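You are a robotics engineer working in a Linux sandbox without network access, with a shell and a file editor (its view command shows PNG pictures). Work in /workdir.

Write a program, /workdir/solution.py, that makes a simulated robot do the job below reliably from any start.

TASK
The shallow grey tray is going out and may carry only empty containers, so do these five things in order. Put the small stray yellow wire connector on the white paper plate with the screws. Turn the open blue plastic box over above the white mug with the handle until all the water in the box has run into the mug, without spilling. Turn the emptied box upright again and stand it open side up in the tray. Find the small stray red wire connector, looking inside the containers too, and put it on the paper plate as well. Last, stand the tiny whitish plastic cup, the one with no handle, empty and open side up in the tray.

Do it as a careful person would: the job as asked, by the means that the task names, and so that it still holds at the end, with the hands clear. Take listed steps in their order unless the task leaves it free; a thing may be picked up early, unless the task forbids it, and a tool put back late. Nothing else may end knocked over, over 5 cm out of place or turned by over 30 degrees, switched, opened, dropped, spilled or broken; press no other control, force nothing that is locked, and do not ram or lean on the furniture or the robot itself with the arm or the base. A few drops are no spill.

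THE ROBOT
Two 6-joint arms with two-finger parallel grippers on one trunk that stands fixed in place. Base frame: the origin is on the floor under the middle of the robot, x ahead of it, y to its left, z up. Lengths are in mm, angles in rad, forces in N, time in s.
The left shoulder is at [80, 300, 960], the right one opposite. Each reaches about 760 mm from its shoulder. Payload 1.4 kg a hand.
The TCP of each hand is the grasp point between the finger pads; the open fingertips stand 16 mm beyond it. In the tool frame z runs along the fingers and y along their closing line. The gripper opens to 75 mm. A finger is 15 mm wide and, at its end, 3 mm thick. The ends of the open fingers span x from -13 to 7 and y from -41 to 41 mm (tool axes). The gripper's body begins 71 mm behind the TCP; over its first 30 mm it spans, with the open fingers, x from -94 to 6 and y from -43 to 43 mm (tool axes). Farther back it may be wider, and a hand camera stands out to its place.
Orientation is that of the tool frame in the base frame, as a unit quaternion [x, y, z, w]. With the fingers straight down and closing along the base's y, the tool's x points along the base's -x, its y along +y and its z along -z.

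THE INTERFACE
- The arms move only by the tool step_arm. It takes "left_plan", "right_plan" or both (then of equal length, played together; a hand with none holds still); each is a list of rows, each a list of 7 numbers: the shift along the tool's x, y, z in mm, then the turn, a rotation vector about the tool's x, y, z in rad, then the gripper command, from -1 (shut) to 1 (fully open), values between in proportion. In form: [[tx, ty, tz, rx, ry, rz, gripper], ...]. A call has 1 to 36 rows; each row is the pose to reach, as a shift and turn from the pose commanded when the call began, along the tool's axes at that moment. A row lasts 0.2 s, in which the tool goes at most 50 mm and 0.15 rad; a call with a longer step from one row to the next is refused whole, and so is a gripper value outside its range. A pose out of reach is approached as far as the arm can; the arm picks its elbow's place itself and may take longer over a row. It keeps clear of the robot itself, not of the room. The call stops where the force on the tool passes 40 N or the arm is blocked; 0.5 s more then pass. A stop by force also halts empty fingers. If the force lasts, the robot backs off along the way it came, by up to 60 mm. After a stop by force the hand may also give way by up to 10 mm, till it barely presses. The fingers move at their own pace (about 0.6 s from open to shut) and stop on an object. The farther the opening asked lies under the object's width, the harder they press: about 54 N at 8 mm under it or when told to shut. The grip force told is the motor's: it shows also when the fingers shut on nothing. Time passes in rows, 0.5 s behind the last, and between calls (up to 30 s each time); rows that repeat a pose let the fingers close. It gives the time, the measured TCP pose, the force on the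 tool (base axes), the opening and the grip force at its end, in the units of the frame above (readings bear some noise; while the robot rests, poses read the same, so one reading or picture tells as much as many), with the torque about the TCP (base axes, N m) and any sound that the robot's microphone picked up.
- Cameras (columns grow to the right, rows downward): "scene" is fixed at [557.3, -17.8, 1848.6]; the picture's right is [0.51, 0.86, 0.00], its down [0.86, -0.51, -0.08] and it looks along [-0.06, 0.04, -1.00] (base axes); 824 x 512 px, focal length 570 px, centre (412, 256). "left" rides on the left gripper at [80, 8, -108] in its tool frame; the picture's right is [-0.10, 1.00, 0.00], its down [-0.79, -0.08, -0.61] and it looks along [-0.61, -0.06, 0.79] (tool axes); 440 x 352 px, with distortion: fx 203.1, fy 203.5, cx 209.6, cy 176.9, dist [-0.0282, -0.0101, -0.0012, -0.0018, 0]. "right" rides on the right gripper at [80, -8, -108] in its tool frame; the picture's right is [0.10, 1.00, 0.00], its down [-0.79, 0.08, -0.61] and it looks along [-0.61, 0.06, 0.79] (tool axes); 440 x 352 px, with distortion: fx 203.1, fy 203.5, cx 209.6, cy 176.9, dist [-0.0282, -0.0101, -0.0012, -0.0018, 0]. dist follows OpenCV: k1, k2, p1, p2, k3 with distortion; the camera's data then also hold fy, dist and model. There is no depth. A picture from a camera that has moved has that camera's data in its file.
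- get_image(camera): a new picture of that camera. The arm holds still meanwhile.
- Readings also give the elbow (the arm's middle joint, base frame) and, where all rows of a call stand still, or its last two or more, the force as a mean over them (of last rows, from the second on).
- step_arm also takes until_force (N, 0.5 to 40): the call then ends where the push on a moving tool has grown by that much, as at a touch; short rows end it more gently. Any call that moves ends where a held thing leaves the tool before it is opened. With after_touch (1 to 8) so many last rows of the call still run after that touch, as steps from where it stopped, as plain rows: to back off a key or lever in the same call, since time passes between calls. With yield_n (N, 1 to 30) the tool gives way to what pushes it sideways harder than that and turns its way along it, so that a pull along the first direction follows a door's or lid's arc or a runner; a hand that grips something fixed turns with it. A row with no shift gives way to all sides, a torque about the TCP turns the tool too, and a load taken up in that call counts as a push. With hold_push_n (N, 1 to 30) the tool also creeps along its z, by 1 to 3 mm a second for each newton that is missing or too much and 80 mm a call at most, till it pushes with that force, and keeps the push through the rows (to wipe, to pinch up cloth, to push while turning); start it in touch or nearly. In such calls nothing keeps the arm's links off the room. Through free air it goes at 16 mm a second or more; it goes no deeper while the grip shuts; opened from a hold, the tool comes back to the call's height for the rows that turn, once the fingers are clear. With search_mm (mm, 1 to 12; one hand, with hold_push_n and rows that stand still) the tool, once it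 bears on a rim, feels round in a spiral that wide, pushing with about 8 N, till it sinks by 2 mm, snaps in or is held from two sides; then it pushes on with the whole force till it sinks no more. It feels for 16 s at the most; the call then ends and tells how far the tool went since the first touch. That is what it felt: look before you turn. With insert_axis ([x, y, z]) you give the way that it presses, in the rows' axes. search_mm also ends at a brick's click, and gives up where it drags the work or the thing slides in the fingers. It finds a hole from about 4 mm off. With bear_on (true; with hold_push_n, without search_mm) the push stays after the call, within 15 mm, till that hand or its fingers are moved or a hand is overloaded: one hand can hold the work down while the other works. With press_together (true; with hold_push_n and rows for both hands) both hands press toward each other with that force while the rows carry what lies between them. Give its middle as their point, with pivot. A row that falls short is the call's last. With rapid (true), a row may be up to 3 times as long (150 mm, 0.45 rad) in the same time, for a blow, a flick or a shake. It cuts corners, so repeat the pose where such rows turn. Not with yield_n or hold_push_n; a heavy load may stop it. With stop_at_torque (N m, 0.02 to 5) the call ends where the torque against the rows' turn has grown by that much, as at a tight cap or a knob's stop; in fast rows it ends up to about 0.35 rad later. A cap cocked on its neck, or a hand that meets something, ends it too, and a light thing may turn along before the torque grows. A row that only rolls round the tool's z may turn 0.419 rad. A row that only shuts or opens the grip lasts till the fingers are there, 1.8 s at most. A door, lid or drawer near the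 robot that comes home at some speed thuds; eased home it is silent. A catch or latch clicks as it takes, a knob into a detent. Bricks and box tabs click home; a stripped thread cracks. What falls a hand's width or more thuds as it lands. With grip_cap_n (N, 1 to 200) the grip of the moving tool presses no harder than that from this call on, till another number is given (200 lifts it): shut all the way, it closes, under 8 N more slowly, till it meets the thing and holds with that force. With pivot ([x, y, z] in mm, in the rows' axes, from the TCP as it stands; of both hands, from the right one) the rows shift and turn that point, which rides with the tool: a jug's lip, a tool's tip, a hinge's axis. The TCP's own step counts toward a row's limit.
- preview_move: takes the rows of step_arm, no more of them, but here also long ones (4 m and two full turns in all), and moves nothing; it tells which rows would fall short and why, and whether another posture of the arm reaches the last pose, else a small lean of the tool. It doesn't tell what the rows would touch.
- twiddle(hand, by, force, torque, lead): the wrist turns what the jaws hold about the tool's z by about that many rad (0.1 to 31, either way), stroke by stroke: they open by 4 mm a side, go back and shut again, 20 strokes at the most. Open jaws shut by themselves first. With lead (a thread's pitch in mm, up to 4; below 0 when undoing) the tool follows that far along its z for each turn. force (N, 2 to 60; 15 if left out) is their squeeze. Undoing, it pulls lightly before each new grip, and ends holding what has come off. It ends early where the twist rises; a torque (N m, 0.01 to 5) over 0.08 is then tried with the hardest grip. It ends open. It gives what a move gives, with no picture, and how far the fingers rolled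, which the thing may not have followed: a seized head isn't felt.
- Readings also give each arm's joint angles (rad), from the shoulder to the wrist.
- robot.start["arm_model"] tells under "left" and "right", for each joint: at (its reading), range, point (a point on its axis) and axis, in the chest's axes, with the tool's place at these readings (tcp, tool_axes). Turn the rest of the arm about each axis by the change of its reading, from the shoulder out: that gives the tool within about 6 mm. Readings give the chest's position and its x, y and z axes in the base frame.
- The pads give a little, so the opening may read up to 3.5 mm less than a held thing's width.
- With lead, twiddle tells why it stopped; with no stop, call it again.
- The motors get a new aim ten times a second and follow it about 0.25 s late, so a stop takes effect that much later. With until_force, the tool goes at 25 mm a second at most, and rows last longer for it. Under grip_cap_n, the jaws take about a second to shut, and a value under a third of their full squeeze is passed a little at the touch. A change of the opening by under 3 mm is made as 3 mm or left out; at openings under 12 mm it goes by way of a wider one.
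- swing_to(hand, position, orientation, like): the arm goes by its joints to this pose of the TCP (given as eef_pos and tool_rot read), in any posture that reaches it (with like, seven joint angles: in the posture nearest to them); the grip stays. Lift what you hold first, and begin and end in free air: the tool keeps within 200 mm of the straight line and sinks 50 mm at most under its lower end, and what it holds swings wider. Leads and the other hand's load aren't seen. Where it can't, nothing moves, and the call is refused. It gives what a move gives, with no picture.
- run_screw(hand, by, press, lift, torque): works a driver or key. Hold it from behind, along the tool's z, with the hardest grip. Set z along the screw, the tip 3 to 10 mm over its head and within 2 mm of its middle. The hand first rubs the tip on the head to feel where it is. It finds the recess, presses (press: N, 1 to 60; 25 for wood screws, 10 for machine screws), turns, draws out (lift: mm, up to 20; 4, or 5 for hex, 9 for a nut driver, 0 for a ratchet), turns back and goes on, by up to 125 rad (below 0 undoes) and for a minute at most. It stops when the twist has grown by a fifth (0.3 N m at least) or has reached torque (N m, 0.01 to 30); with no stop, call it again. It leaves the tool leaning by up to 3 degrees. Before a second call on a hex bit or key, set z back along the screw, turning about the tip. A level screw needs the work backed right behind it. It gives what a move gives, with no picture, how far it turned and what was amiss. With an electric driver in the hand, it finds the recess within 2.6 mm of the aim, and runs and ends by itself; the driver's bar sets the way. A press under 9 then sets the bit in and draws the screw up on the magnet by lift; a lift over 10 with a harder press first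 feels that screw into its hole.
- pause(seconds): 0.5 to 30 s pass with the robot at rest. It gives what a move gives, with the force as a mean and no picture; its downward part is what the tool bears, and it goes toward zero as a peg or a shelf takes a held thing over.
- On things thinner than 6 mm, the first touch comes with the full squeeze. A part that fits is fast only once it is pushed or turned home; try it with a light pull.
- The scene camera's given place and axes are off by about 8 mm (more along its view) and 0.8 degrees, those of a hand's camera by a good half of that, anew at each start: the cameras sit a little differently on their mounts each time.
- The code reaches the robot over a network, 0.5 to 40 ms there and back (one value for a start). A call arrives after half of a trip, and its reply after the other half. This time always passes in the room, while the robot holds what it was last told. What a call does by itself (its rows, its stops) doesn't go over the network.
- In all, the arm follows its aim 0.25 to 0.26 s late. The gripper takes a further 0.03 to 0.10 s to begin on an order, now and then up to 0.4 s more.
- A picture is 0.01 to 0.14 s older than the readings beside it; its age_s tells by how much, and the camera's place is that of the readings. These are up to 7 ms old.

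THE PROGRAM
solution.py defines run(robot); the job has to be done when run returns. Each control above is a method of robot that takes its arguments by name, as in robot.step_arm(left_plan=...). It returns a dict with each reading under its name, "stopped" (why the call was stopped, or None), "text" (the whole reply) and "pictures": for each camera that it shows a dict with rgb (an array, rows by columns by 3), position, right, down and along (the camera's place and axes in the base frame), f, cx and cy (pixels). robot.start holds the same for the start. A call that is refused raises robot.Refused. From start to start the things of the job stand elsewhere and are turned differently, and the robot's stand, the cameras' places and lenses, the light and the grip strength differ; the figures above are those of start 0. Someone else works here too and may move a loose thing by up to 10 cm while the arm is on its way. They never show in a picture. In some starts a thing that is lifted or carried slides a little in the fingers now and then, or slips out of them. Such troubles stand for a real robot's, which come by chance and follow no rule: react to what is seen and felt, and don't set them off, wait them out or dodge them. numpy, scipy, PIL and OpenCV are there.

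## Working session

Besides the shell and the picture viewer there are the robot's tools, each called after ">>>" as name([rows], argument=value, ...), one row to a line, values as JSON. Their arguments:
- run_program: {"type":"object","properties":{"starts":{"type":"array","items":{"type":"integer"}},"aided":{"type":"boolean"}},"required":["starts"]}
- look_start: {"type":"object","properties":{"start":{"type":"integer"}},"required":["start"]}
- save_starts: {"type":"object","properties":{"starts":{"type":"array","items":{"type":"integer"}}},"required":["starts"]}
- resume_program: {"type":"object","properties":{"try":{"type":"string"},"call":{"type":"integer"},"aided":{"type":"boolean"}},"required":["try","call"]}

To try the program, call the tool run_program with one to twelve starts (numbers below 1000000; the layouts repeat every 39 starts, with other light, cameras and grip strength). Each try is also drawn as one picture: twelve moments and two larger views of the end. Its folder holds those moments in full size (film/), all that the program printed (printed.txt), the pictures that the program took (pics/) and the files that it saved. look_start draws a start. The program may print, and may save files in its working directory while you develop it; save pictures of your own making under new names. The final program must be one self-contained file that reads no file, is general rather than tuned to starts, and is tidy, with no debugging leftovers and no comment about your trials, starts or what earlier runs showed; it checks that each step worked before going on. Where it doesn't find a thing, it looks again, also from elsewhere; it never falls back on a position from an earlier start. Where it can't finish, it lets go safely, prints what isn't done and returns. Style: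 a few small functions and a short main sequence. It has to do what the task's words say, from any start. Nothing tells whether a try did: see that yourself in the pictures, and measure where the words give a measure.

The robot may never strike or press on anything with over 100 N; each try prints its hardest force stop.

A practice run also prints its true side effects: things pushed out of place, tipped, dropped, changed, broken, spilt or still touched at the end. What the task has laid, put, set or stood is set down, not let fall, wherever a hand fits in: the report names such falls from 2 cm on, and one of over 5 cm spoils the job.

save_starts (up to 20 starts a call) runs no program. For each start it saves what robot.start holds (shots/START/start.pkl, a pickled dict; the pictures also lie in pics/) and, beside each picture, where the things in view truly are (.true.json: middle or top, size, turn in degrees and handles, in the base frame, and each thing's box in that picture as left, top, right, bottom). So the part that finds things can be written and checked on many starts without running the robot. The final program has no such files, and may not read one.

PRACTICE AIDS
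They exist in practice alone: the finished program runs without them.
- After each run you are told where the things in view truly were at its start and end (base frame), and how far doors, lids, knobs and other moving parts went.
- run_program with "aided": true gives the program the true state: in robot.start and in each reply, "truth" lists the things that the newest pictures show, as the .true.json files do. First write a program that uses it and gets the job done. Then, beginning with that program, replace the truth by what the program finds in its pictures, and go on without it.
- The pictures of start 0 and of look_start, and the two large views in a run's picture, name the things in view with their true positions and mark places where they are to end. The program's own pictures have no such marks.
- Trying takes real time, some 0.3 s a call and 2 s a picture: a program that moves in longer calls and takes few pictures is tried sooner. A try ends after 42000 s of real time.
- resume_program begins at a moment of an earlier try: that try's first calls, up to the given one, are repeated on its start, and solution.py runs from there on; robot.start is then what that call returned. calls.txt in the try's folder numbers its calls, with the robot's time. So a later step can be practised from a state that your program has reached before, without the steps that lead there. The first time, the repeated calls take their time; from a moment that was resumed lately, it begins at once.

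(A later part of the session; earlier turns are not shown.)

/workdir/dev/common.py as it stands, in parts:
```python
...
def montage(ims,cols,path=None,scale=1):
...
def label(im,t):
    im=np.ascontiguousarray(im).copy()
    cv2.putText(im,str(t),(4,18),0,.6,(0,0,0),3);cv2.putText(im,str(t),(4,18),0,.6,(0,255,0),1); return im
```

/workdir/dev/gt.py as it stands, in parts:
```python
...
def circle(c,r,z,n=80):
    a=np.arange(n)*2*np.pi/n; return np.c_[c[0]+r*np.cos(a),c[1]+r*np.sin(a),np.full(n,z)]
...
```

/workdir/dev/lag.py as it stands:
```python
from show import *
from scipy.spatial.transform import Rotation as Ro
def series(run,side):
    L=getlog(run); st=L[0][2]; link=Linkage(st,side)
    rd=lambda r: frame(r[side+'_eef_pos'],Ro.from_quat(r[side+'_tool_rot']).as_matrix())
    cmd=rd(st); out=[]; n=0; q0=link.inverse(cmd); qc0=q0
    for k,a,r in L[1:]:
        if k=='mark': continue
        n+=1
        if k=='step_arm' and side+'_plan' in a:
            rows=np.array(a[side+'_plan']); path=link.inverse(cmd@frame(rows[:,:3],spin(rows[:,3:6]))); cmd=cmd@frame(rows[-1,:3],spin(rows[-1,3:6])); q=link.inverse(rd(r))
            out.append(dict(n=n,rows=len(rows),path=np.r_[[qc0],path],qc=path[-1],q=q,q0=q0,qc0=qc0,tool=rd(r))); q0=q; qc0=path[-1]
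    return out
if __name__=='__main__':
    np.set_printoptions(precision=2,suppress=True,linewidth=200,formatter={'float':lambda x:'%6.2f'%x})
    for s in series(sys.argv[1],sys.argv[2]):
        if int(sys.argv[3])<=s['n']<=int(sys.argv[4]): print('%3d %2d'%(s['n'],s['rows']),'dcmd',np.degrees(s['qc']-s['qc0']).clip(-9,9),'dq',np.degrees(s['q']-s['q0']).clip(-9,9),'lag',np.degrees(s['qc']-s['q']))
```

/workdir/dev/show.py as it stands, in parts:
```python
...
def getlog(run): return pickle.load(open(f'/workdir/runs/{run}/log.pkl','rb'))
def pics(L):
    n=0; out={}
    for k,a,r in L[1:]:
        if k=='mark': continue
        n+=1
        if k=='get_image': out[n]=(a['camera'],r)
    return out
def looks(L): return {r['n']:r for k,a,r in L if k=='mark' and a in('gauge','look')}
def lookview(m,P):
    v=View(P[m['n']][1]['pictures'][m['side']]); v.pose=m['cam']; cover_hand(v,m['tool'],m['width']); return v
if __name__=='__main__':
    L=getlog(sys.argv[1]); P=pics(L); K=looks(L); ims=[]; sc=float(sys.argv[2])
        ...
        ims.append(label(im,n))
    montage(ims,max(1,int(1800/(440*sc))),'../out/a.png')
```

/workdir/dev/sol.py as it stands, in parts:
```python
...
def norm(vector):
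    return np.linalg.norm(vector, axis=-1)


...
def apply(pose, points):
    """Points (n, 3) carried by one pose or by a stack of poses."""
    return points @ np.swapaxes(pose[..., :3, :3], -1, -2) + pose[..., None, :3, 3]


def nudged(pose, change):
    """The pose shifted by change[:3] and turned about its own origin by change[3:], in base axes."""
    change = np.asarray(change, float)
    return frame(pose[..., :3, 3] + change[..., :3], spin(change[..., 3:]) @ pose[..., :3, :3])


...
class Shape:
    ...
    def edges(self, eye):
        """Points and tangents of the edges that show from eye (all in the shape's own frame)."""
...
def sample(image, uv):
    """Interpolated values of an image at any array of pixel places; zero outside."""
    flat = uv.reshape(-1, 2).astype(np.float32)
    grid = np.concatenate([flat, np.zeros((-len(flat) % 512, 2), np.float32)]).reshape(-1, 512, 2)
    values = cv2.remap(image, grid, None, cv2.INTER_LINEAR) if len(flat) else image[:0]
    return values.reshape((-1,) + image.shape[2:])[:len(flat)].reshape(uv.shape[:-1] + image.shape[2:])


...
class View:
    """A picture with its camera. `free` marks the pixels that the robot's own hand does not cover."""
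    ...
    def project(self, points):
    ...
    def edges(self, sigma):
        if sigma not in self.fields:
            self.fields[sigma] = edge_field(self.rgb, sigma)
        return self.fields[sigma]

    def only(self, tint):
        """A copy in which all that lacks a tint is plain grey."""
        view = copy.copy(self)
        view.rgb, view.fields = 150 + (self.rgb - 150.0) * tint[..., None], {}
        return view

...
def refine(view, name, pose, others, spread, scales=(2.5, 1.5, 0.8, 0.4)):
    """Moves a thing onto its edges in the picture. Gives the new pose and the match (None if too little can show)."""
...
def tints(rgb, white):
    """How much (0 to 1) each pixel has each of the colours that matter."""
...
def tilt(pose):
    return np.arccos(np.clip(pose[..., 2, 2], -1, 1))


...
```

>>> run_program(starts=[83,84,92,93,95,97,99,102,108,111,112,113])

```text
start 83: the program ran to its end; ended at 237 s after 114 calls; force stops 0; side effects: none; picture: runs/011_start83/film.png
truly, at the start (base frame, mm): wire connector middle [460.0, 78.0, 764.0], turned 135.0 degrees; paper plate middle [645.0, -86.0, 757.0], turned 135.0 degrees; single outlet box middle [492.0, 250.0, 782.0], turned 33.0 degrees; mug middle [589.0, 153.0, 795.0], turned -128.0 degrees; fixings tray middle [460.0, 78.0, 767.0], turned 135.0 degrees; wire connector middle [334.0, -126.0, 764.0], turned 135.0 degrees; small cup middle [334.0, -126.0, 763.0], turned 135.0 degrees; wooden stake middle [440.0, -408.0, 755.0], turned 138.0 degrees; cleated plank top middle [487.0, -183.0, 719.0], turned 135.0 degrees; wooden stake middle [535.0, -325.0, 755.0], turned 141.0 degrees; drink can middle [428.0, -128.0, 808.0], turned 150.0 degrees; work glove middle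 [191.0, -164.0, 754.0]; wood screw middle [594.0, -109.0, 756.0], turned 135.0 degrees; wood screw middle [639.0, -128.0, 756.0], turned 150.0 degrees; wood screw middle [614.0, -81.0, 756.0], turned 125.0 degrees; layout sheet middle [695.0, 431.0, 748.0], its own corners [[867.0, 471.0, 748.0], [699.0, 607.0, 745.0], [523.0, 390.0, 747.0], [691.0, 254.0, 744.0]], 100% lying open
truly, at the end (base frame, mm): wire connector middle [587.0, -79.0, 765.0], turned 120.0 degrees; paper plate middle [645.0, -86.0, 757.0], turned 135.0 degrees; single outlet box middle [423.0, 110.0, 786.0], turned 135.0 degrees; mug middle [589.0, 153.0, 795.0], turned -128.0 degrees; fixings tray middle [460.0, 78.0, 767.0], turned 135.0 degrees; wire connector middle [638.0, -148.0, 765.0], turned 61.0 degrees; small cup middle [510.0, 55.0, 767.0], turned 162.0 degrees; wooden stake middle [440.0, -408.0, 755.0], turned 138.0 degrees; work glove middle [23.0, -393.0, 754.0]
73 151 Setback: the cup seems to have moved.
114 237 The job is done.
114 237 real 1507

start 84: the program ran to its end; ended at 237 s after 124 calls; force stops 0; side effects: none; picture: runs/011_start84/film.png
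truly, at the start (base frame, mm): wire connector middle [460.0, 78.0, 764.0], turned 135.0 degrees; paper plate middle [645.0, -86.0, 757.0], turned 135.0 degrees; single outlet box middle [538.0, 322.0, 782.0], turned -149.0 degrees; mug middle [598.0, 175.0, 795.0], turned -167.0 degrees; fixings tray middle [460.0, 78.0, 767.0], turned 135.0 degrees; wire connector middle [334.0, -126.0, 764.0], turned 135.0 degrees; small cup middle [334.0, -126.0, 763.0], turned 135.0 degrees; wooden stake middle [440.0, -408.0, 755.0], turned 138.0 degrees; cleated plank top middle [487.0, -183.0, 719.0], turned 135.0 degrees; wooden stake middle [535.0, -325.0, 755.0], turned 141.0 degrees; drink can middle [428.0, -128.0, 808.0], turned 150.0 degrees; work glove middle [191.0, -164.0, 754.0]; wood screw middle [594.0, -109.0, 756.0], turned 135.0 degrees; wood screw middle [639.0, -128.0, 756.0], turned 150.0 degrees; wood screw middle [614.0, -81.0, 756.0], turned 125.0 degrees; wood screw middle [659.0, -100.0, 756.0], turned 140.0 degrees
truly, at the end (base frame, mm): wire connector middle [584.0, -77.0, 765.0], turned 135.0 degrees; paper plate middle [645.0, -86.0, 757.0], turned 135.0 degrees; single outlet box middle [420.0, 117.0, 786.0], turned -46.0 degrees; mug middle [598.0, 175.0, 795.0], turned -167.0 degrees; fixings tray middle [459.0, 78.0, 767.0], turned 135.0 degrees; wire connector middle [629.0, -149.0, 765.0], turned 75.0 degrees; small cup middle [473.0, 53.0, 767.0], turned 135.0 degrees; wooden stake middle [440.0, -408.0, 755.0], turned 138.0 degrees; work glove middle [23.0, -393.0, 754.0]
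124 237 The job is done.
124 237 real 1501

start 92: the program ran to its end; ended at 227 s after 117 calls; force stops 0; side effects: none; picture: runs/011_start92/film.png
truly, at the start (base frame, mm): wire connector middle [424.0, 42.0, 764.0], turned 135.0 degrees; paper plate middle [610.0, -122.0, 757.0], turned 135.0 degrees; single outlet box middle [521.0, 260.0, 782.0], turned -33.0 degrees; mug middle [640.0, 117.0, 795.0], turned 143.0 degrees; fixings tray middle [424.0, 42.0, 767.0], turned 135.0 degrees; wire connector middle [299.0, -161.0, 764.0], turned 135.0 degrees; small cup middle [299.0, -161.0, 763.0], turned 135.0 degrees; drink can middle [393.0, -164.0, 808.0], turned 150.0 degrees; wooden stake middle [499.0, -360.0, 755.0], turned 141.0 degrees; cleated plank top middle [451.0, -218.0, 719.0], turned 135.0 degrees; wooden stake middle [405.0, -443.0, 755.0], turned 138.0 degrees; wood screw middle [559.0, -144.0, 756.0], turned 135.0 degrees; wood screw middle [603.0, -163.0, 756.0], turned 150.0 degrees; wood screw middle [579.0, -117.0, 756.0], turned 125.0 degrees; work glove middle [155.0, -199.0, 754.0]; wood screw middle [624.0, -136.0, 756.0], turned 140.0 degrees
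truly, at the end (base frame, mm): wire connector middle [596.0, -69.0, 765.0], turned 166.0 degrees; paper plate middle [610.0, -122.0, 757.0], turned 135.0 degrees; single outlet box middle [384.0, 73.0, 786.0], turned -45.0 degrees; mug middle [640.0, 117.0, 795.0], turned 143.0 degrees; fixings tray middle [424.0, 42.0, 767.0], turned 135.0 degrees; wire connector middle [570.0, -132.0, 765.0], turned 75.0 degrees; small cup middle [437.0, 2.0, 767.0], turned 136.0 degrees; wooden stake middle [405.0, -443.0, 755.0], turned 138.0 degrees; work glove middle [-13.0, -428.0, 754.0]
117 227 The job is done.
117 227 real 1463

start 93: the program ran to its end; ended at 224 s after 114 calls; force stops 0; side effects: none; picture: runs/011_start93/film.png
truly, at the start (base frame, mm): wire connector middle [460.0, 7.0, 764.0], turned 135.0 degrees; paper plate middle [645.0, -157.0, 757.0], turned 135.0 degrees; single outlet box middle [529.0, 160.0, 782.0], turned 50.0 degrees; mug middle [606.0, 73.0, 795.0], turned -127.0 degrees; fixings tray middle [460.0, 7.0, 767.0], turned 135.0 degrees; wire connector middle [334.0, -196.0, 764.0], turned 135.0 degrees; small cup middle [334.0, -196.0, 763.0], turned 135.0 degrees; drink can middle [428.0, -199.0, 808.0], turned 150.0 degrees; cleated plank top middle [487.0, -254.0, 719.0], turned 135.0 degrees; wooden stake middle [535.0, -396.0, 755.0], turned 141.0 degrees; wooden stake middle [440.0, -478.0, 755.0], turned 138.0 degrees; work glove middle [191.0, -235.0, 754.0]; wood screw middle [594.0, -180.0, 756.0], turned 135.0 degrees; wood screw middle [639.0, -199.0, 756.0], turned 150.0 degrees; wood screw middle [614.0, -152.0, 756.0], turned 125.0 degrees; wood screw middle [659.0, -171.0, 756.0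], turned 140.0 degrees
truly, at the end (base frame, mm): wire connector middle [597.0, -156.0, 765.0], turned 150.0 degrees; paper plate middle [645.0, -157.0, 757.0], turned 135.0 degrees; single outlet box middle [429.0, 49.0, 786.0], turned 134.0 degrees; mug middle [606.0, 73.0, 795.0], turned -127.0 degrees; fixings tray middle [460.0, 7.0, 767.0], turned 135.0 degrees; wire connector middle [633.0, -217.0, 765.0], turned -149.0 degrees; small cup middle [480.0, -39.0, 767.0], turned 133.0 degrees; wooden stake middle [440.0, -478.0, 755.0], turned 138.0 degrees; cleated plank top middle [487.0, -254.0, 719.0], turned 135.0 degrees
114 224 The job is done.
114 224 real 1320

start 95: the program ran to its end; ended at 234 s after 120 calls; force stops 0; side effects: none; picture: runs/011_start95/film.png
truly, at the start (base frame, mm): wire connector middle [460.0, 7.0, 764.0], turned 135.0 degrees; paper plate middle [645.0, -157.0, 757.0], turned 135.0 degrees; single outlet box middle [539.0, 265.0, 783.0], turned 21.0 degrees; mug middle [630.0, 102.0, 795.0], turned 56.0 degrees; fixings tray middle [460.0, 7.0, 767.0], turned 135.0 degrees; wire connector middle [334.0, -196.0, 764.0], turned 135.0 degrees; small cup middle [334.0, -196.0, 763.0], turned 135.0 degrees; drink can middle [428.0, -199.0, 808.0], turned 150.0 degrees; cleated plank top middle [487.0, -254.0, 719.0], turned 135.0 degrees; wooden stake middle [535.0, -396.0, 755.0], turned 141.0 degrees; wooden stake middle [440.0, -478.0, 755.0], turned 138.0 degrees; work glove middle [191.0, -235.0, 754.0]; wood screw middle [594.0, -180.0, 756.0], turned 135.0 degrees; wood screw middle [614.0, -152.0, 756.0], turned 125.0 degrees; wood screw middle [639.0, -199.0, 756.0], turned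 150.0 degrees; wood screw middle [659.0, -171.0, 756.0], turned 140.0 degrees
truly, at the end (base frame, mm): wire connector middle [592.0, -159.0, 765.0], turned 75.0 degrees; paper plate middle [645.0, -157.0, 757.0], turned 135.0 degrees; single outlet box middle [424.0, 45.0, 786.0], turned 138.0 degrees; mug middle [630.0, 102.0, 795.0], turned 56.0 degrees; fixings tray middle [460.0, 7.0, 767.0], turned 135.0 degrees; wire connector middle [636.0, -215.0, 765.0], turned 45.0 degrees; small cup middle [486.0, -19.0, 767.0], turned 172.0 degrees; wooden stake middle [440.0, -478.0, 755.0], turned 138.0 degrees
120 234 The job is done.
120 234 real 1483

start 97: the program ran to its end; ended at 242 s after 122 calls; force stops 0; side effects: none; picture: runs/011_start97/film.png
truly, at the start (base frame, mm): wire connector middle [424.0, -28.0, 764.0], turned 135.0 degrees; paper plate middle [610.0, -192.0, 757.0], turned 135.0 degrees; single outlet box middle [515.0, 206.0, 782.0], turned -41.0 degrees; mug middle [584.0, 71.0, 795.0], turned -83.0 degrees; fixings tray middle [424.0, -28.0, 767.0], turned 135.0 degrees; wire connector middle [299.0, -232.0, 764.0], turned 135.0 degrees; small cup middle [299.0, -232.0, 763.0], turned 135.0 degrees; drink can middle [393.0, -235.0, 808.0], turned 150.0 degrees; cleated plank top middle [451.0, -289.0, 719.0], turned 135.0 degrees; work glove middle [155.0, -270.0, 754.0]; wooden stake middle [499.0, -431.0, 755.0], turned 141.0 degrees; wooden stake middle [405.0, -514.0, 755.0], turned 138.0 degrees; wood screw middle [559.0, -215.0, 756.0], turned 135.0 degrees; layout sheet middle [660.0, 325.0, 748.0], its own corners [[831.0, 365.0, 748.0], [664.0, 501.0, 745.0], [488.0, 284.0, 748.0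], [656.0, 148.0, 744.0]], 100% lying open; wood screw middle [579.0, -187.0, 756.0], turned 125.0 degrees; wood screw middle [603.0, -234.0, 756.0], turned 150.0 degrees
truly, at the end (base frame, mm): wire connector middle [606.0, -149.0, 765.0], turned 45.0 degrees; paper plate middle [610.0, -192.0, 757.0], turned 135.0 degrees; single outlet box middle [383.0, 3.0, 786.0], turned -45.0 degrees; mug middle [583.0, 71.0, 795.0], turned -83.0 degrees; fixings tray middle [424.0, -28.0, 767.0], turned 135.0 degrees; wire connector middle [552.0, -184.0, 765.0], turned -180.0 degrees; small cup middle [452.0, -58.0, 767.0], turned 134.0 degrees; wooden stake middle [405.0, -514.0, 755.0], turned 138.0 degrees; cleated plank top middle [451.0, -289.0, 719.0], turned 135.0 degrees; work glove middle [-13.0, -499.0, 754.0]; wooden stake middle [499.0, -431.0, 755.0], turned 141.0 degrees
122 242 The job is done.
122 242 real 1456

start 99: the program ran to its end; ended at 263 s after 124 calls; force stops 0; side effects: none; picture: runs/011_start99/film.png
truly, at the start (base frame, mm): wire connector middle [389.0, 7.0, 764.0], turned 135.0 degrees; paper plate middle [574.0, -157.0, 757.0], turned 135.0 degrees; single outlet box middle [457.0, 196.0, 782.0], turned 133.0 degrees; mug middle [572.0, 110.0, 795.0], turned -29.0 degrees; fixings tray middle [389.0, 7.0, 767.0], turned 135.0 degrees; wire connector middle [264.0, -196.0, 764.0], turned 135.0 degrees; small cup middle [264.0, -196.0, 763.0], turned 135.0 degrees; drink can middle [357.0, -199.0, 808.0], turned 150.0 degrees; wooden stake middle [464.0, -396.0, 755.0], turned 141.0 degrees; cleated plank top middle [416.0, -254.0, 719.0], turned 135.0 degrees; wooden stake middle [370.0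, -478.0, 755.0], turned 138.0 degrees; wood screw middle [523.0, -180.0, 756.0], turned 135.0 degrees; wood screw middle [568.0, -199.0, 756.0], turned 150.0 degrees; wood screw middle [544.0, -152.0, 756.0], turned 125.0 degrees; wood screw middle [588.0, -171.0, 756.0], turned 140.0 degrees; layout sheet middle [624.0, 360.0, 748.0], its own corners [[796.0, 400.0, 748.0], [628.0, 536.0, 745.0], [453.0, 320.0, 747.0], [620.0, 184.0, 744.0]], 100% lying open
truly, at the end (base frame, mm): wire connector middle [572.0, -112.0, 765.0], turned 15.0 degrees; paper plate middle [574.0, -157.0, 757.0], turned 135.0 degrees; single outlet box middle [359.0, 40.0, 786.0], turned 130.0 degrees; mug middle [572.0, 110.0, 795.0], turned -29.0 degrees; fixings tray middle [389.0, 7.0, 767.0], turned 135.0 degrees; wire connector middle [524.0, -160.0, 765.0], turned 136.0 degrees; small cup middle [415.0, -22.0, 767.0], turned 180.0 degrees; wooden stake middle [370.0, -478.0, 755.0], turned 138.0 degrees; cleated plank top middle [416.0, -254.0, 719.0], turned 135.0 degrees; wooden stake middle [464.0, -396.0, 755.0], turned 141.0 degrees
80 174 Setback: the cup seems to have moved.
124 263 The job is done.
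124 263 real 1555

start 102: the program ran to its end; ended at 223 s after 115 calls; force stops 0; side effects: none; picture: runs/011_start102/film.png
truly, at the start (base frame, mm): wire connector middle [460.0, 78.0, 764.0], turned 135.0 degrees; paper plate middle [645.0, -86.0, 757.0], turned 135.0 degrees; single outlet box middle [585.0, 281.0, 782.0], turned 144.0 degrees; mug middle [635.0, 129.0, 795.0], turned -45.0 degrees; fixings tray middle [460.0, 78.0, 767.0], turned 135.0 degrees; wire connector middle [334.0, -126.0, 764.0], turned 135.0 degrees; small cup middle [334.0, -126.0, 763.0], turned 135.0 degrees; wooden stake middle [440.0, -408.0, 755.0], turned 138.0 degrees; cleated plank top middle [487.0, -183.0, 719.0], turned 135.0 degrees; wooden stake middle [535.0, -325.0, 755.0], turned 141.0 degrees; drink can middle [428.0, -128.0, 808.0], turned 150.0 degrees; work glove middle [191.0, -164.0, 754.0]; wood screw middle [594.0, -109.0, 756.0], turned 135.0 degrees; wood screw middle [639.0, -128.0, 756.0], turned 150.0 degrees; wood screw middle [614.0, -81.0, 756.0], turned 125.0 degrees; wood screw middle [659.0, -100.0, 756.0], turned 140.0 degrees
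truly, at the end (base frame, mm): wire connector middle [604.0, -34.0, 765.0], turned 76.0 degrees; paper plate middle [645.0, -86.0, 757.0], turned 135.0 degrees; single outlet box middle [427.0, 97.0, 786.0], turned 133.0 degrees; mug middle [635.0, 129.0, 795.0], turned -45.0 degrees; fixings tray middle [460.0, 78.0, 767.0], turned 135.0 degrees; wire connector middle [598.0, -87.0, 765.0], turned 89.0 degrees; small cup middle [490.0, 39.0, 767.0], turned 137.0 degrees; wooden stake middle [440.0, -408.0, 755.0], turned 138.0 degrees
115 223 The job is done.
115 223 real 1382

start 108: the program ran to its end; ended at 228 s after 110 calls; force stops 0; side effects: none; picture: runs/011_start108/film.png
truly, at the start (base frame, mm): wire connector middle [424.0, -28.0, 764.0], turned 135.0 degrees; paper plate middle [610.0, -192.0, 757.0], turned 135.0 degrees; single outlet box middle [549.0, 182.0, 783.0], turned -26.0 degrees; mug middle [600.0, 23.0, 795.0], turned -45.0 degrees; fixings tray middle [424.0, -28.0, 767.0], turned 135.0 degrees; wire connector middle [299.0, -232.0, 764.0], turned 135.0 degrees; small cup middle [299.0, -232.0, 763.0], turned 135.0 degrees; drink can middle [393.0, -235.0, 808.0], turned 150.0 degrees; cleated plank top middle [451.0, -289.0, 719.0], turned 135.0 degrees; work glove middle [155.0, -270.0, 754.0]; wooden stake middle [499.0, -431.0, 755.0], turned 141.0 degrees; wooden stake middle [405.0, -514.0, 755.0], turned 138.0 degrees; layout sheet middle [660.0, 325.0, 748.0], its own corners [[831.0, 365.0, 748.0], [664.0, 501.0, 745.0], [488.0, 284.0, 747.0], [656.0, 148.0, 744.0]], 100% lying open; wood screw middle [559.0, -215.0, 756.0], turned 135.0 degrees; wood screw middle [579.0, -187.0, 756.0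], turned 125.0 degrees; wood screw middle [603.0, -234.0, 756.0], turned 150.0 degrees
truly, at the end (base frame, mm): wire connector middle [607.0, -147.0, 765.0], turned 46.0 degrees; paper plate middle [610.0, -192.0, 757.0], turned 135.0 degrees; single outlet box middle [386.0, 4.0, 786.0], turned -46.0 degrees; mug middle [600.0, 23.0, 795.0], turned -45.0 degrees; fixings tray middle [424.0, -28.0, 767.0], turned 135.0 degrees; wire connector middle [561.0, -192.0, 765.0], turned 45.0 degrees; small cup middle [453.0, -58.0, 767.0], turned -75.0 degrees; wooden stake middle [405.0, -514.0, 755.0], turned 138.0 degrees; cleated plank top middle [451.0, -289.0, 719.0], turned 135.0 degrees; wooden stake middle [499.0, -431.0, 755.0], turned 141.0 degrees
110 228 The job is done.
110 228 real 1413

start 111: the program ran to its end; ended at 253 s after 128 calls; force stops 0; side effects: spilled 14 ml or g; something was spilt; picture: runs/011_start111/film.png
truly, at the start (base frame, mm): wire connector middle [495.0, 42.0, 764.0], turned 135.0 degrees; paper plate middle [680.0, -122.0, 757.0], turned 135.0 degrees; single outlet box middle [574.0, 194.0, 782.0], turned -36.0 degrees; mug middle [670.0, 93.0, 795.0], turned -45.0 degrees; fixings tray middle [495.0, 42.0, 767.0], turned 135.0 degrees; wire connector middle [370.0, -161.0, 764.0], turned 135.0 degrees; small cup middle [370.0, -161.0, 763.0], turned 135.0 degrees; cleated plank top middle [522.0, -218.0, 719.0], turned 135.0 degrees; drink can middle [463.0, -164.0, 808.0], turned 150.0 degrees; wooden stake middle [476.0, -443.0, 755.0], turned 138.0 degrees; wooden stake middle [570.0, -360.0, 755.0], turned 141.0 degrees; work glove middle [226.0, -199.0, 754.0]; wood screw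 middle [629.0, -144.0, 756.0], turned 135.0 degrees; wood screw middle [674.0, -163.0, 756.0], turned 150.0 degrees; wood screw middle [650.0, -117.0, 756.0], turned 125.0 degrees; wood screw middle [694.0, -136.0, 756.0], turned 140.0 degrees
truly, at the end (base frame, mm): wire connector middle [619.0, -114.0, 765.0], turned -177.0 degrees; paper plate middle [680.0, -122.0, 757.0], turned 135.0 degrees; single outlet box middle [463.0, 68.0, 786.0], turned -53.0 degrees; mug middle [670.0, 93.0, 795.0], turned -45.0 degrees; fixings tray middle [495.0, 42.0, 767.0], turned 135.0 degrees; wire connector middle [624.0, -165.0, 765.0], turned 149.0 degrees; small cup middle [518.0, -7.0, 767.0], turned -164.0 degrees; work glove middle [58.0, -428.0, 754.0]; wooden stake middle [476.0, -443.0, 755.0], turned 138.0 degrees
81 168 Setback: the cup seems to have moved.
128 253 The job is done.
128 253 real 1485

start 112: the program ran to its end; ended at 234 s after 117 calls; force stops 0; side effects: none; picture: runs/011_start112/film.png
truly, at the start (base frame, mm): wire connector middle [389.0, 7.0, 764.0], turned 135.0 degrees; paper plate middle [574.0, -157.0, 757.0], turned 135.0 degrees; single outlet box middle [470.0, 165.0, 782.0], turned 160.0 degrees; mug middle [564.0, 58.0, 795.0], turned -45.0 degrees; fixings tray middle [389.0, 7.0, 767.0], turned 135.0 degrees; wire connector middle [264.0, -196.0, 764.0], turned 135.0 degrees; small cup middle [264.0, -196.0, 763.0], turned 135.0 degrees; drink can middle [357.0, -199.0, 808.0], turned 150.0 degrees; wooden stake middle [464.0, -396.0, 755.0], turned 141.0 degrees; cleated plank top middle [416.0, -254.0, 719.0], turned 135.0 degrees; wooden stake middle [370.0, -478.0, 755.0],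 turned 138.0 degrees; wood screw middle [523.0, -180.0, 756.0], turned 135.0 degrees; wood screw middle [568.0, -199.0, 756.0], turned 150.0 degrees; wood screw middle [544.0, -152.0, 756.0], turned 125.0 degrees; wood screw middle [588.0, -171.0, 756.0], turned 140.0 degrees; layout sheet middle [624.0, 360.0, 748.0], its own corners [[796.0, 400.0, 748.0], [628.0, 536.0, 745.0], [453.0, 320.0, 747.0], [620.0, 184.0, 744.0]], 100% lying open
truly, at the end (base frame, mm): wire connector middle [544.0, -106.0, 765.0], turned 149.0 degrees; paper plate middle [574.0, -157.0, 757.0], turned 135.0 degrees; single outlet box middle [350.0, 43.0, 786.0], turned -47.0 degrees; mug middle [564.0, 58.0, 795.0], turned -45.0 degrees; fixings tray middle [389.0, 7.0, 767.0], turned 135.0 degrees; wire connector middle [594.0, -107.0, 765.0], turned 44.0 degrees; small cup middle [425.0, -18.0, 767.0], turned -179.0 degrees; wooden stake middle [370.0, -478.0, 755.0], turned 138.0 degrees; cleated plank top middle [416.0, -254.0, 719.0], turned 135.0 degrees; wooden stake middle [464.0, -396.0, 755.0], turned 141.0 degrees
117 234 The job is done.
117 234 real 1447

start 113: the program ran to its end; ended at 220 s after 111 calls; force stops 0; side effects: none; picture: runs/011_start113/film.png
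truly, at the start (base frame, mm): wire connector middle [460.0, 7.0, 764.0], turned 135.0 degrees; paper plate middle [645.0, -157.0, 757.0], turned 135.0 degrees; single outlet box middle [528.0, 202.0, 782.0], turned -42.0 degrees; mug middle [592.0, 76.0, 795.0], turned 43.0 degrees; fixings tray middle [460.0, 7.0, 767.0], turned 135.0 degrees; wire connector middle [334.0, -196.0, 764.0], turned 135.0 degrees; small cup middle [334.0, -196.0, 763.0], turned 135.0 degrees; drink can middle [428.0, -199.0, 808.0], turned 150.0 degrees; cleated plank top middle [487.0, -254.0, 719.0], turned 135.0 degrees; wooden stake middle [535.0, -396.0, 755.0], turned 141.0 degrees; wooden stake middle [440.0, -478.0, 755.0], turned 138.0 degrees; work glove middle [191.0, -235.0, 754.0]; wood screw middle [594.0, -180.0, 756.0], turned 135.0 degrees; wood screw middle [614.0, -152.0, 756.0], turned 125.0 degrees; wood screw middle [639.0, -199.0, 756.0], turned 150.0 degrees; wood screw middle [659.0, -171.0, 756.0], turned 140.0 degrees
truly, at the end (base frame, mm): wire connector middle [632.0, -104.0, 765.0], turned 166.0 degrees; paper plate middle [645.0, -157.0, 757.0], turned 135.0 degrees; single outlet box middle [421.0, 40.0, 786.0], turned -47.0 degrees; mug middle [592.0, 76.0, 795.0], turned 43.0 degrees; fixings tray middle [460.0, 7.0, 767.0], turned 135.0 degrees; wire connector middle [588.0, -144.0, 765.0], turned 90.0 degrees; small cup middle [489.0, -10.0, 767.0], turned -151.0 degrees; wooden stake middle [440.0, -478.0, 755.0], turned 138.0 degrees; work glove middle [23.0, -464.0, 754.0]; cleated plank top middle [487.0, -254.0, 719.0], turned 135.0 degrees; wooden stake middle [535.0, -396.0, 755.0], turned 141.0 degrees
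111 220 The job is done.
111 220 real 1434
```

```bash
cd /workdir/runs; sed -n '/PICK box/,/PICK red/p' 011_start111/trace.txt | cut -c1-170; for d in 011_*; do echo -n "${d:9}: "; grep " watch" $d/trace.txt | sed -n 4p | cut -d' ' -f4- | tr '\n' ' '; grep "check mug" $d/trace.txt | awk '{printf "%s%s,%s ",$5,$6,$7}'; grep SURVEY $d/trace.txt | tail -1 | grep -o "blue.*"; done
```

```text
38 60 PICK box left 3.2 (-0 -50 0) open 75.0
40 67  watch box -, can 1.01, cup 1.00, mug 0.99, pla 0.99, tra 0.98
41 67  look l 146 (-0.9 -1.9 -3.6) 1.2 w 74.9
41 67   check box 0.48 (0.4 -0.3) -0.9 
42 70  slide (0.1 -0.1 0.6) F (-2 0 1)
43 70  look l 164 (-0.3 -1.6 -0.1) 0.2 w 74.9
43 70   check box 0.51 (0.4 0.5) -0.5 
44 72  slide (0.3 -0.7 0.5) F (-2 1 1)
45 74  fingers (0, 200) 56.6 57.0
46 76  slide (-3.6 0.8 -9.5) F (2 -1 -3)
47 76   gauge 0.74 (-1.3 -0.1 0.4) (-1.3 0.2 -0.2) tilt 2
47 76  look l 79 (-0.6 -0.7 -1.2) 0.6 w 56.6
50 86  watch can 1.01, cup 1.00, mug 0.94, pla 0.98, tra 1.06
51 86   gauge 0.55 (2.3 -0.2 3.8) (0.9 -5.3 0.3) tilt 5
51 86  look l 76 (1.7 4.9 -1.5) 0.5 w 56.6
51 86   check mug 0.44 (1.3 -2.3) 0.0 
52 88  slide (-0.1 0.6 -0.6) F (-8 2 -2)
54 94   gauge 0.47 (2.0 1.1 1.4) (-2.4 3.1 -1.0) tilt 31
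54 94  look l 80 (3.3 4.0 2.1) 0.8 w 56.6
54 94   check mug 0.39 (0.3 0.1) 0.0 
56 97  slide (-0.1 0.9 -2.0) F (2 -1 -2)
58 102   gauge 0.33 (1.5 1.5 5.4) (-1.5 -0.7 -0.2) tilt 58
58 102  look l 124 (0.8 2.3 1.3) 0.5 w 56.6
61 111   gauge 0.28 (-2.1 -0.6 0.4) (0.6 -1.7 -0.1) tilt 93
61 111  look l 231 (1.0 1.4 1.3) 1.0 w 56.2
67 135   gauge 0.26 (-0.4 3.7 -2.4) (-2.7 0.2 0.4) tilt 3
67 135  look l 99 (0.2 -0.3 -0.6) 0.1 w 56.2
70 145  watch can 1.01, cup 0.99, mug 0.94, pla 0.98, tra 1.22
71 145   gauge 0.25 (0.0 1.3 1.3) (-1.4 0.5 -0.6) tilt 1
71 145  look l 98 (0.4 -1.7 0.9) 0.7 w 56.2
71 145   check tray 0.38 (0.2 0.4) -0.6 
73 148  slide (-2.1 2.9 -0.5) F (-3 4 0)
74 148   gauge 0.38 (-3.3 -0.9 -0.6) (0.5 -2.5 -1.6) tilt 3
74 148  look l 126 (0.1 0.1 -1.1) 0.4 w 56.2
74 148   check tray 0.35 (-0.2 -0.2) 0.2 
75 151  slide (4.0 -1.9 8.6) F (-3 2 3)
76 152  fingers (75.0,) 74.9 0.1
77 154  slide (-1.1 1.1 -6.6) F (0 0 -1)
79 160 SURVEY pla 0.84/0.65, tra 0.83/0.58, box 0.82/0.53 MOVED 10, mug 1.12/0.53, can 0.46/-, cup 0.41/0.43, yel 0.67/-, red 0.71/- blue 0.95
79 160 PICK red right 6.2 (15 -36 0) open 25
102: watch can 1.01, cup 1.02, mug -, pla 0.96, tra 0.96 0.48(-0.0,-0.8) 0.52(-0.4,0.4) blue 0.71
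108: watch can 1.01, cup 1.01, mug 0.82, pla 0.94, tra 0.88 0.49(-0.1,-1.2) 0.51(0.1,0.4) blue 0.96
111: watch can 1.01, cup 1.00, mug 0.94, pla 0.98, tra 1.06 0.44(1.3,-2.3) 0.39(0.3,0.1) blue 0.96
112: watch can 1.00, cup 0.99, mug -, pla 0.95, tra 1.06 0.52(0.9,1.2) 0.59(-1.1,-0.1) blue 1.00
113: watch can 0.99, cup 1.01, mug 0.90, pla 0.92, tra 0.78 0.42(3.9,0.3) 0.53(-2.2,-0.3) blue 1.00
83: watch can 1.00, cup 1.01, mug 0.98, pla 0.99, tra 1.09 0.41(3.6,-4.5) 0.39(-2.1,1.7) blue 1.00
84: watch can 1.00, cup 1.01, mug 1.06, pla 0.99, tra 1.04 0.36(0.5,-1.3) 0.50(-0.8,0.5) blue 0.93
92: watch can 0.98, cup 1.01, mug 0.82, pla 0.97, tra 1.02 0.41(-2.5,-0.6) 0.53(2.9,1.5) blue 1.00
93: watch can 1.00, cup 1.02, mug 0.88, pla 0.99, tra 1.04 0.46(2.5,-4.5) 0.39(-2.1,0.2) blue 0.91
95: watch can 1.02, cup 1.00, mug -, pla 1.00, tra 1.05 0.49(1.2,1.6) 0.52(0.0,0.3) blue 0.81
97: watch can 1.00, cup 1.01, mug 0.91, pla 0.97, tra 1.02 0.46(1.2,-2.9) 0.49(-0.2,0.1) blue 1.00
99: watch can 1.00, cup 1.00, mug 0.95, pla 0.95, tra 1.06 0.47(0.1,-6.9) 0.52(0.1,2.6) blue 0.95
```

```bash
cd /workdir/dev; python3 - <<'E'
import re,glob,numpy as np,collections
D=collections.defaultdict(list)
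for f in glob.glob('../runs/011_*/trace.txt'):
    for l in open(f):
        if ' watch' in l:
            for n,v in re.findall(r'([a-z]{3}) (-?[0-9.]+)',l.split('watch')[1]): D[n].append(float(v))
for n,v in D.items(): print(n,len(v),np.sort(v)[:8],np.median(v))
E
grep -h -B1 "seems to" ../runs/011_*/trace.txt; grep -h "PICK" ../runs/011_start83/trace.txt
```

```text
box 82 [0.46 0.67 0.77 0.86 0.89 0.96 0.98 0.98] 1.0
can 102 [0.54 0.56 0.58 0.58 0.73 0.75 0.76 0.78] 0.99
cup 69 [0.18 0.18 0.37 0.62 0.77 0.8  0.83 0.84] 1.0
mug 108 [0.68 0.73 0.79 0.82 0.82 0.82 0.86 0.87] 1.0
pla 111 [0.67 0.82 0.85 0.86 0.88 0.88 0.89 0.91] 0.99
tra 110 [0.63 0.77 0.78 0.79 0.83 0.85 0.88 0.88] 1.0
81 168  watch box 1.00, cup 0.18, mug 1.00, pla 1.00, tra 1.00
81 168 Setback: the cup seems to have moved.
--
73 151  watch box 0.99, can 1.02, cup 0.37, mug 1.00, pla 1.00, tra 1.00
73 151 Setback: the cup seems to have moved.
--
80 174  watch box 0.98, cup 0.18, mug 1.01, pla 0.99, tra 0.99
80 174 Setback: the cup seems to have moved.
12 11 PICK yellow right 1.7 (60 -36 0) open 25
32 55 PICK box left 2.1 (180 -50 0) open 75.0
71 141 PICK red right 3.2 (75 -36 0) open 25
75 157 PICK red right 3.1 (90 -36 0) open 25
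94 197 PICK cup right 1.9 (60 -35 -11) open 69
```

```bash
cd /workdir/dev; python3 show.py 011_start111 1.0 47 51 54 58 61 67 71 74
```

```text
(no output)
```

View /workdir/out/a.png

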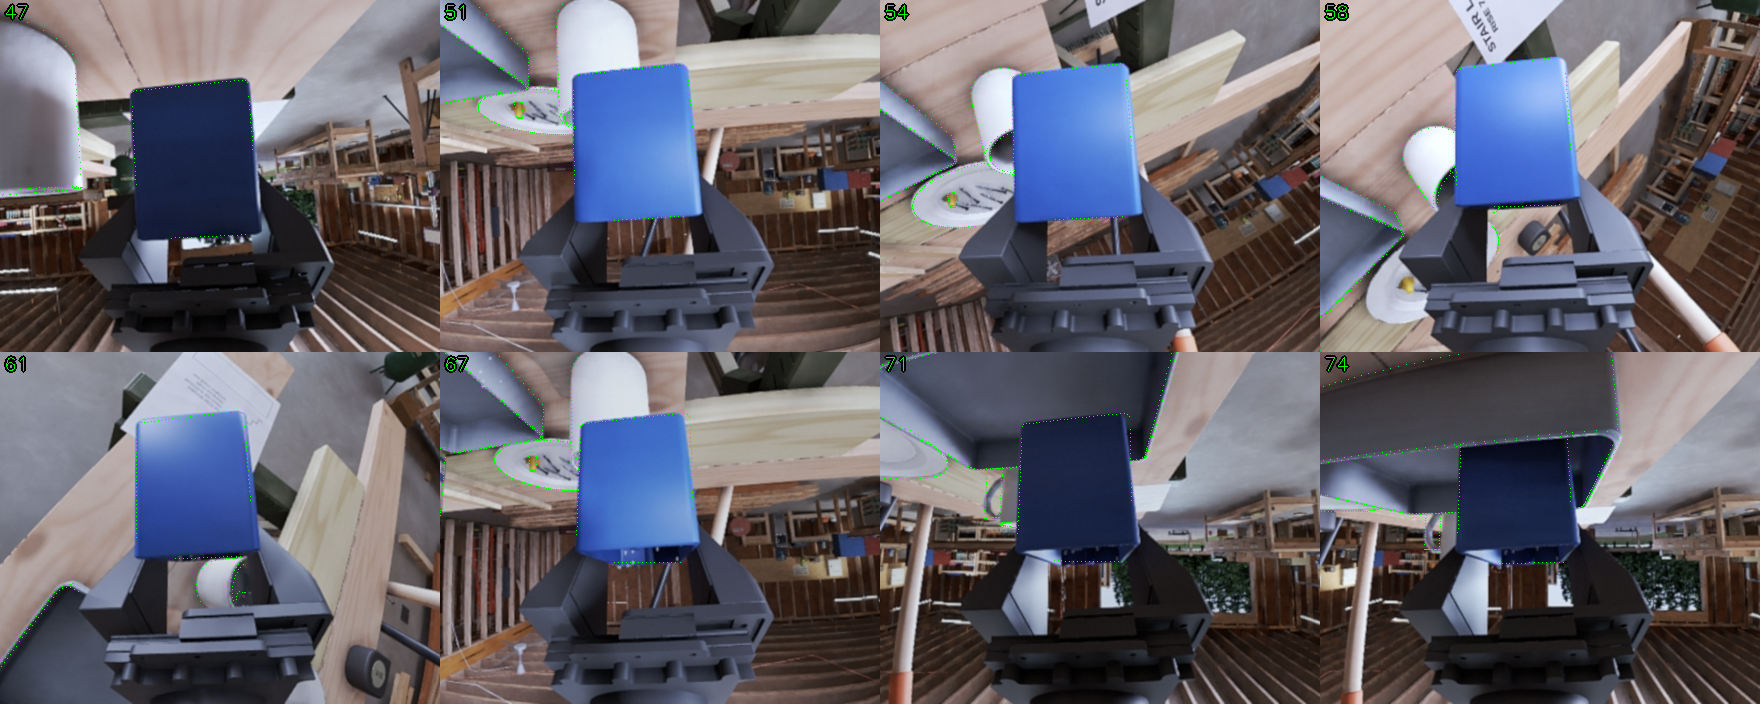

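```bash
cd /workdir/dev; cat > gfit.py <<'E'
from show import *
from scipy.optimize import minimize
def globalfit(v,held,white,around,n=8):
    u=v.only(tints(v.rgb,white)['blue']); res=[]
    for k in range(n):
        g=inv(held); c=RNG.normal(size=6)*[6,0,6,0,0.12,0]*(k>0); h=nudged(np.eye(4),c)@held
        h,m=refine(u,'box',h,around,[6,2,6,0.02,0.08,0.02],WIDE); h,m=refine(u,'box',h,around,[2,1,2,0.02,0.04,0.02])
        res.append((m or 0,k,h))
    return sorted(res,key=lambda r:-r[0])
def say(h): g=inv(h); return 'tcp %s lean %.1f'%(g[:3,3],np.degrees(np.arcsin(g[2,0])))
if __name__=='__main__':
    run=sys.argv[1]; L=getlog(run); P=pics(L); white=[r['white'] for k,a,r in L if k=='mark' and a=='survey'][0]; ims=[]; prev=None
    for k,a,r in L:
        if k=='mark' and a=='gauge' and r['load']=='box':
            v=View(P[r['n']][1]['pictures'][r['side']]); v.pose=r['mount']; around={n:inv(r['tool'])@p for n,p in r['things'].items()}
            res=globalfit(v,r['held'] if prev is None else prev,white,around); prev=res[0][2]
            sp=apply(r['held'],np.array([[46,27,70],[-46,27,70.]]))-apply(prev,np.array([[46,27,70],[-46,27,70.]]))
            print(r['n'],'used',say(r['held']),'| best %.2f'%res[0][0],say(prev),'| %.2f'%res[1][0],say(res[1][2]),'err',norm(sp))
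            im=cv2.resize(v.rgb,None,fx=1.8,fy=1.8)
            for h,col in((r['held'],(255,0,0)),(prev,(0,255,0))):
                for u in (v.project(apply(h,SHAPES['box'].edges(apply(inv(h),v.eye[None])[0])[0]))+.5)*1.8-.5: cv2.circle(im,tuple(np.round(u).astype(int)),1,col,-1)
            ims.append(label(im[80:460,200:520],r['n']))
    montage(ims,4,'../out/a.png')
E
python3 gfit.py 011_start111
```

```text
47 used tcp [-4.   0.7 40.2] lean -50.4 | best 0.74 tcp [-3.9  0.7 40.1] lean -50.0 | 0.74 tcp [-3.9  0.7 40.1] lean -50.1 err [0.4 0.2]
51 used tcp [-1.3  0.5 44.7] lean -45.1 | best 0.58 tcp [-1.8  0.7 45.2] lean -45.6 | 0.56 tcp [-1.2  0.4 44.6] lean -44.8 err [1.5 0.9]
54 used tcp [-3.5  0.3 47. ] lean -48.2 | best 0.47 tcp [-3.9  0.3 47.5] lean -48.9 | 0.47 tcp [-3.8  0.3 47.4] lean -48.8 err [1.3 0.6]
58 used tcp [-5.9 -0.1 51.9] lean -47.5 | best 0.43 tcp [-4.1  1.1 50.4] lean -43.3 | 0.43 tcp [-4.1  1.  50.5] lean -43.3 err [6.2 3.9]
61 used tcp [-6.1  0.  50.8] lean -45.8 | best 0.49 tcp [-4.4  3.1 50.4] lean -43.4 | 0.49 tcp [-4.4  3.  50.4] lean -43.4 err [9.8 3.8]
67 used tcp [-5.  -1.8 49. ] lean -46.0 | best 0.49 tcp [-5.6  0.6 49.7] lean -38.4 | 0.49 tcp [-5.8  0.7 49.7] lean -38.4 err [6.9 8.5]
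71 used tcp [-6.5 -2.2 50. ] lean -46.5 | best 0.26 tcp [-7.2  0.4 50.6] lean -38.0 | 0.26 tcp [-7.2  0.4 50.7] lean -38.0 err [7.9 8.8]
74 used tcp [-6.4 -2.6 47.3] lean -44.2 | best 0.35 tcp [-7.1  0.3 44.9] lean -41.0 | 0.24 tcp [-7.3  0.2 50.5] lean -37.9 err [9.1 3.1]
```

View /workdir/out/a.png

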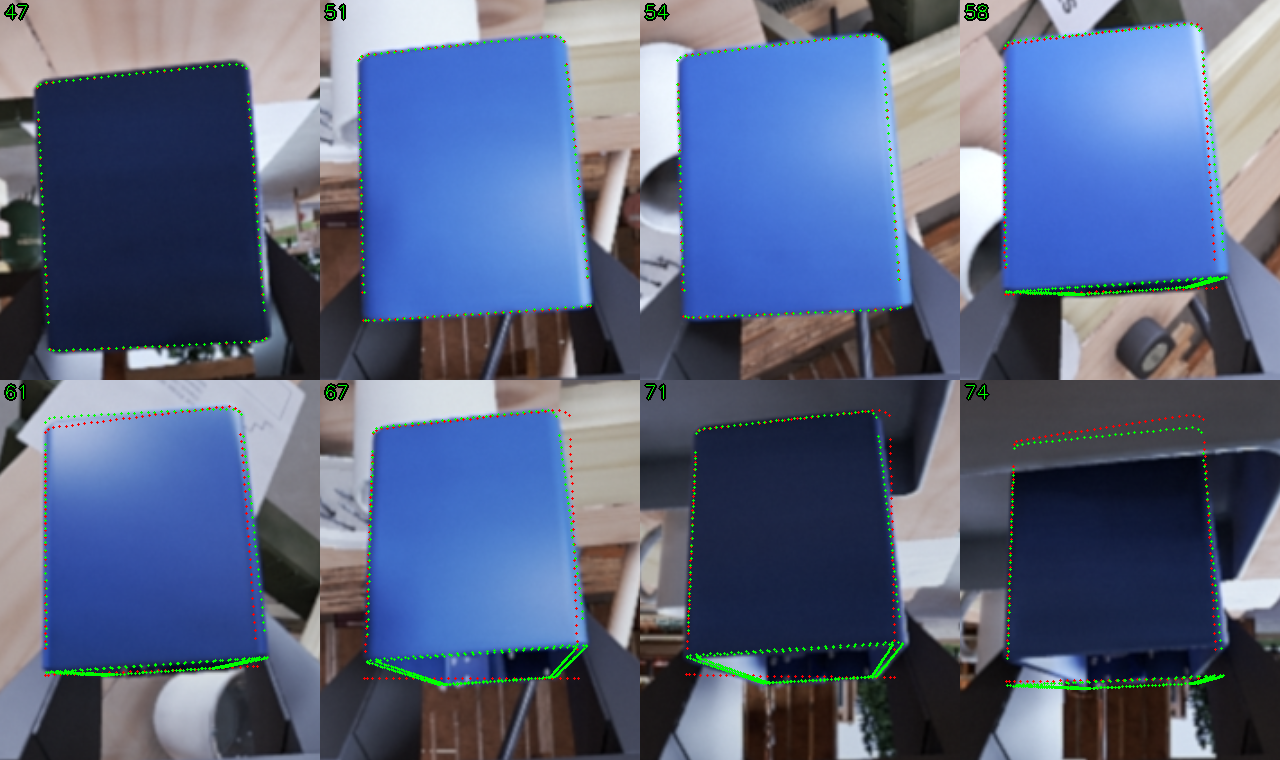

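```bash
cd /workdir/dev; cat > t.py <<'E'
from gfit import *
from lag import series
run='011_start111'; L=getlog(run); P=pics(L); K=looks(L); white=[r['white'] for k,a,r in L if k=='mark' and a=='survey'][0]; prev=None
np.set_printoptions(precision=1,suppress=True)
C=np.array([[x,y,70] for x in(-46,46) for y in (-27,27)],float)
for k,a,r in L:
    if k=='mark' and a=='gauge' and r['load']=='box' and r['n']<=67:
        v=View(P[r['n']][1]['pictures'][r['side']]); v.pose=r['mount']; around={n:inv(r['tool'])@p for n,p in r['things'].items()}
        before=prev; prev=globalfit(v,r['held'] if prev is None else prev,white,around,5)[0][2]; m=K[r['n']]; mug=m['things']['mug'][:3,3]
        B=m['tool']@prev; c=apply(B,C)-mug-[0,0,95]; o=np.argsort(c[:,2]); down=-B[2,:3]
        print(r['n'],'tilt %.0f way %.0f'%(np.degrees(tilt(B)),np.degrees(np.arctan2(down[1],down[0]))),'lowest',c[o[0]],'next',c[o[1]],'mouth dir',B[:3,2])
v=View(P[79][1]['pictures']['scene']); v.pose=[r for k,a,r in L if k=='mark' and a=='survey'][0]['cam']
G=np.dstack(np.meshgrid(np.linspace(mug[0]-130,mug[0]+130,600),np.linspace(mug[1]-130,mug[1]+130,600),indexing='ij'))
ims=[sample(P[n][1]['pictures']['scene']['rgb'],v.project(np.dstack([G,np.full(G.shape[:2],BENCH)]))) for n in (38,79)]
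montage(ims,2,'../out/a.png'); print(mug)
E
python3 t.py; sed -n 55,68p ../runs/011_start111/calls.txt | cut -c1-100
```

```text
47 tilt 2 way -93 lowest [-90.6  36.   29.1] next [-35.6 109.8  29.2] mouth dir [ 0. -0.  1.]
51 tilt 5 way 180 lowest [-24.5 121.7  81.6] next [-63.   83.8  81.6] mouth dir [-0.1  0.1  1. ]
54 tilt 31 way -51 lowest [ 9.7 13.4 75.1] next [45.9 47.  97. ] mouth dir [-0.  -0.5  0.9]
58 tilt 53 way -54 lowest [-0.6 11.1 45.9] next [36.5 28.8 81. ] mouth dir [-0.2 -0.8  0.6]
61 tilt 91 way -23 lowest [-92.1  54.7   9.2] next [-43.1  46.5  30.2] mouth dir [-0.2 -1.  -0. ]
67 tilt 8 way 173 lowest [-23.  115.8  86.7] next [-63.4  79.9  87.6] mouth dir [-0.1  0.1  1. ]
[662.3 111.9 747. ]
55 95.8 s step_arm
56 96.7 s step_arm
57 101.8 s step_arm
58 101.8 s get_image
59 109.9 s step_arm
60 110.6 s step_arm
61 110.6 s get_image
62 118.8 s step_arm
63 121.3 s step_arm
64 125.8 s step_arm
65 133.6 s step_arm
66 135.3 s step_arm
67 135.3 s get_image
68 143.5 s step_arm
```

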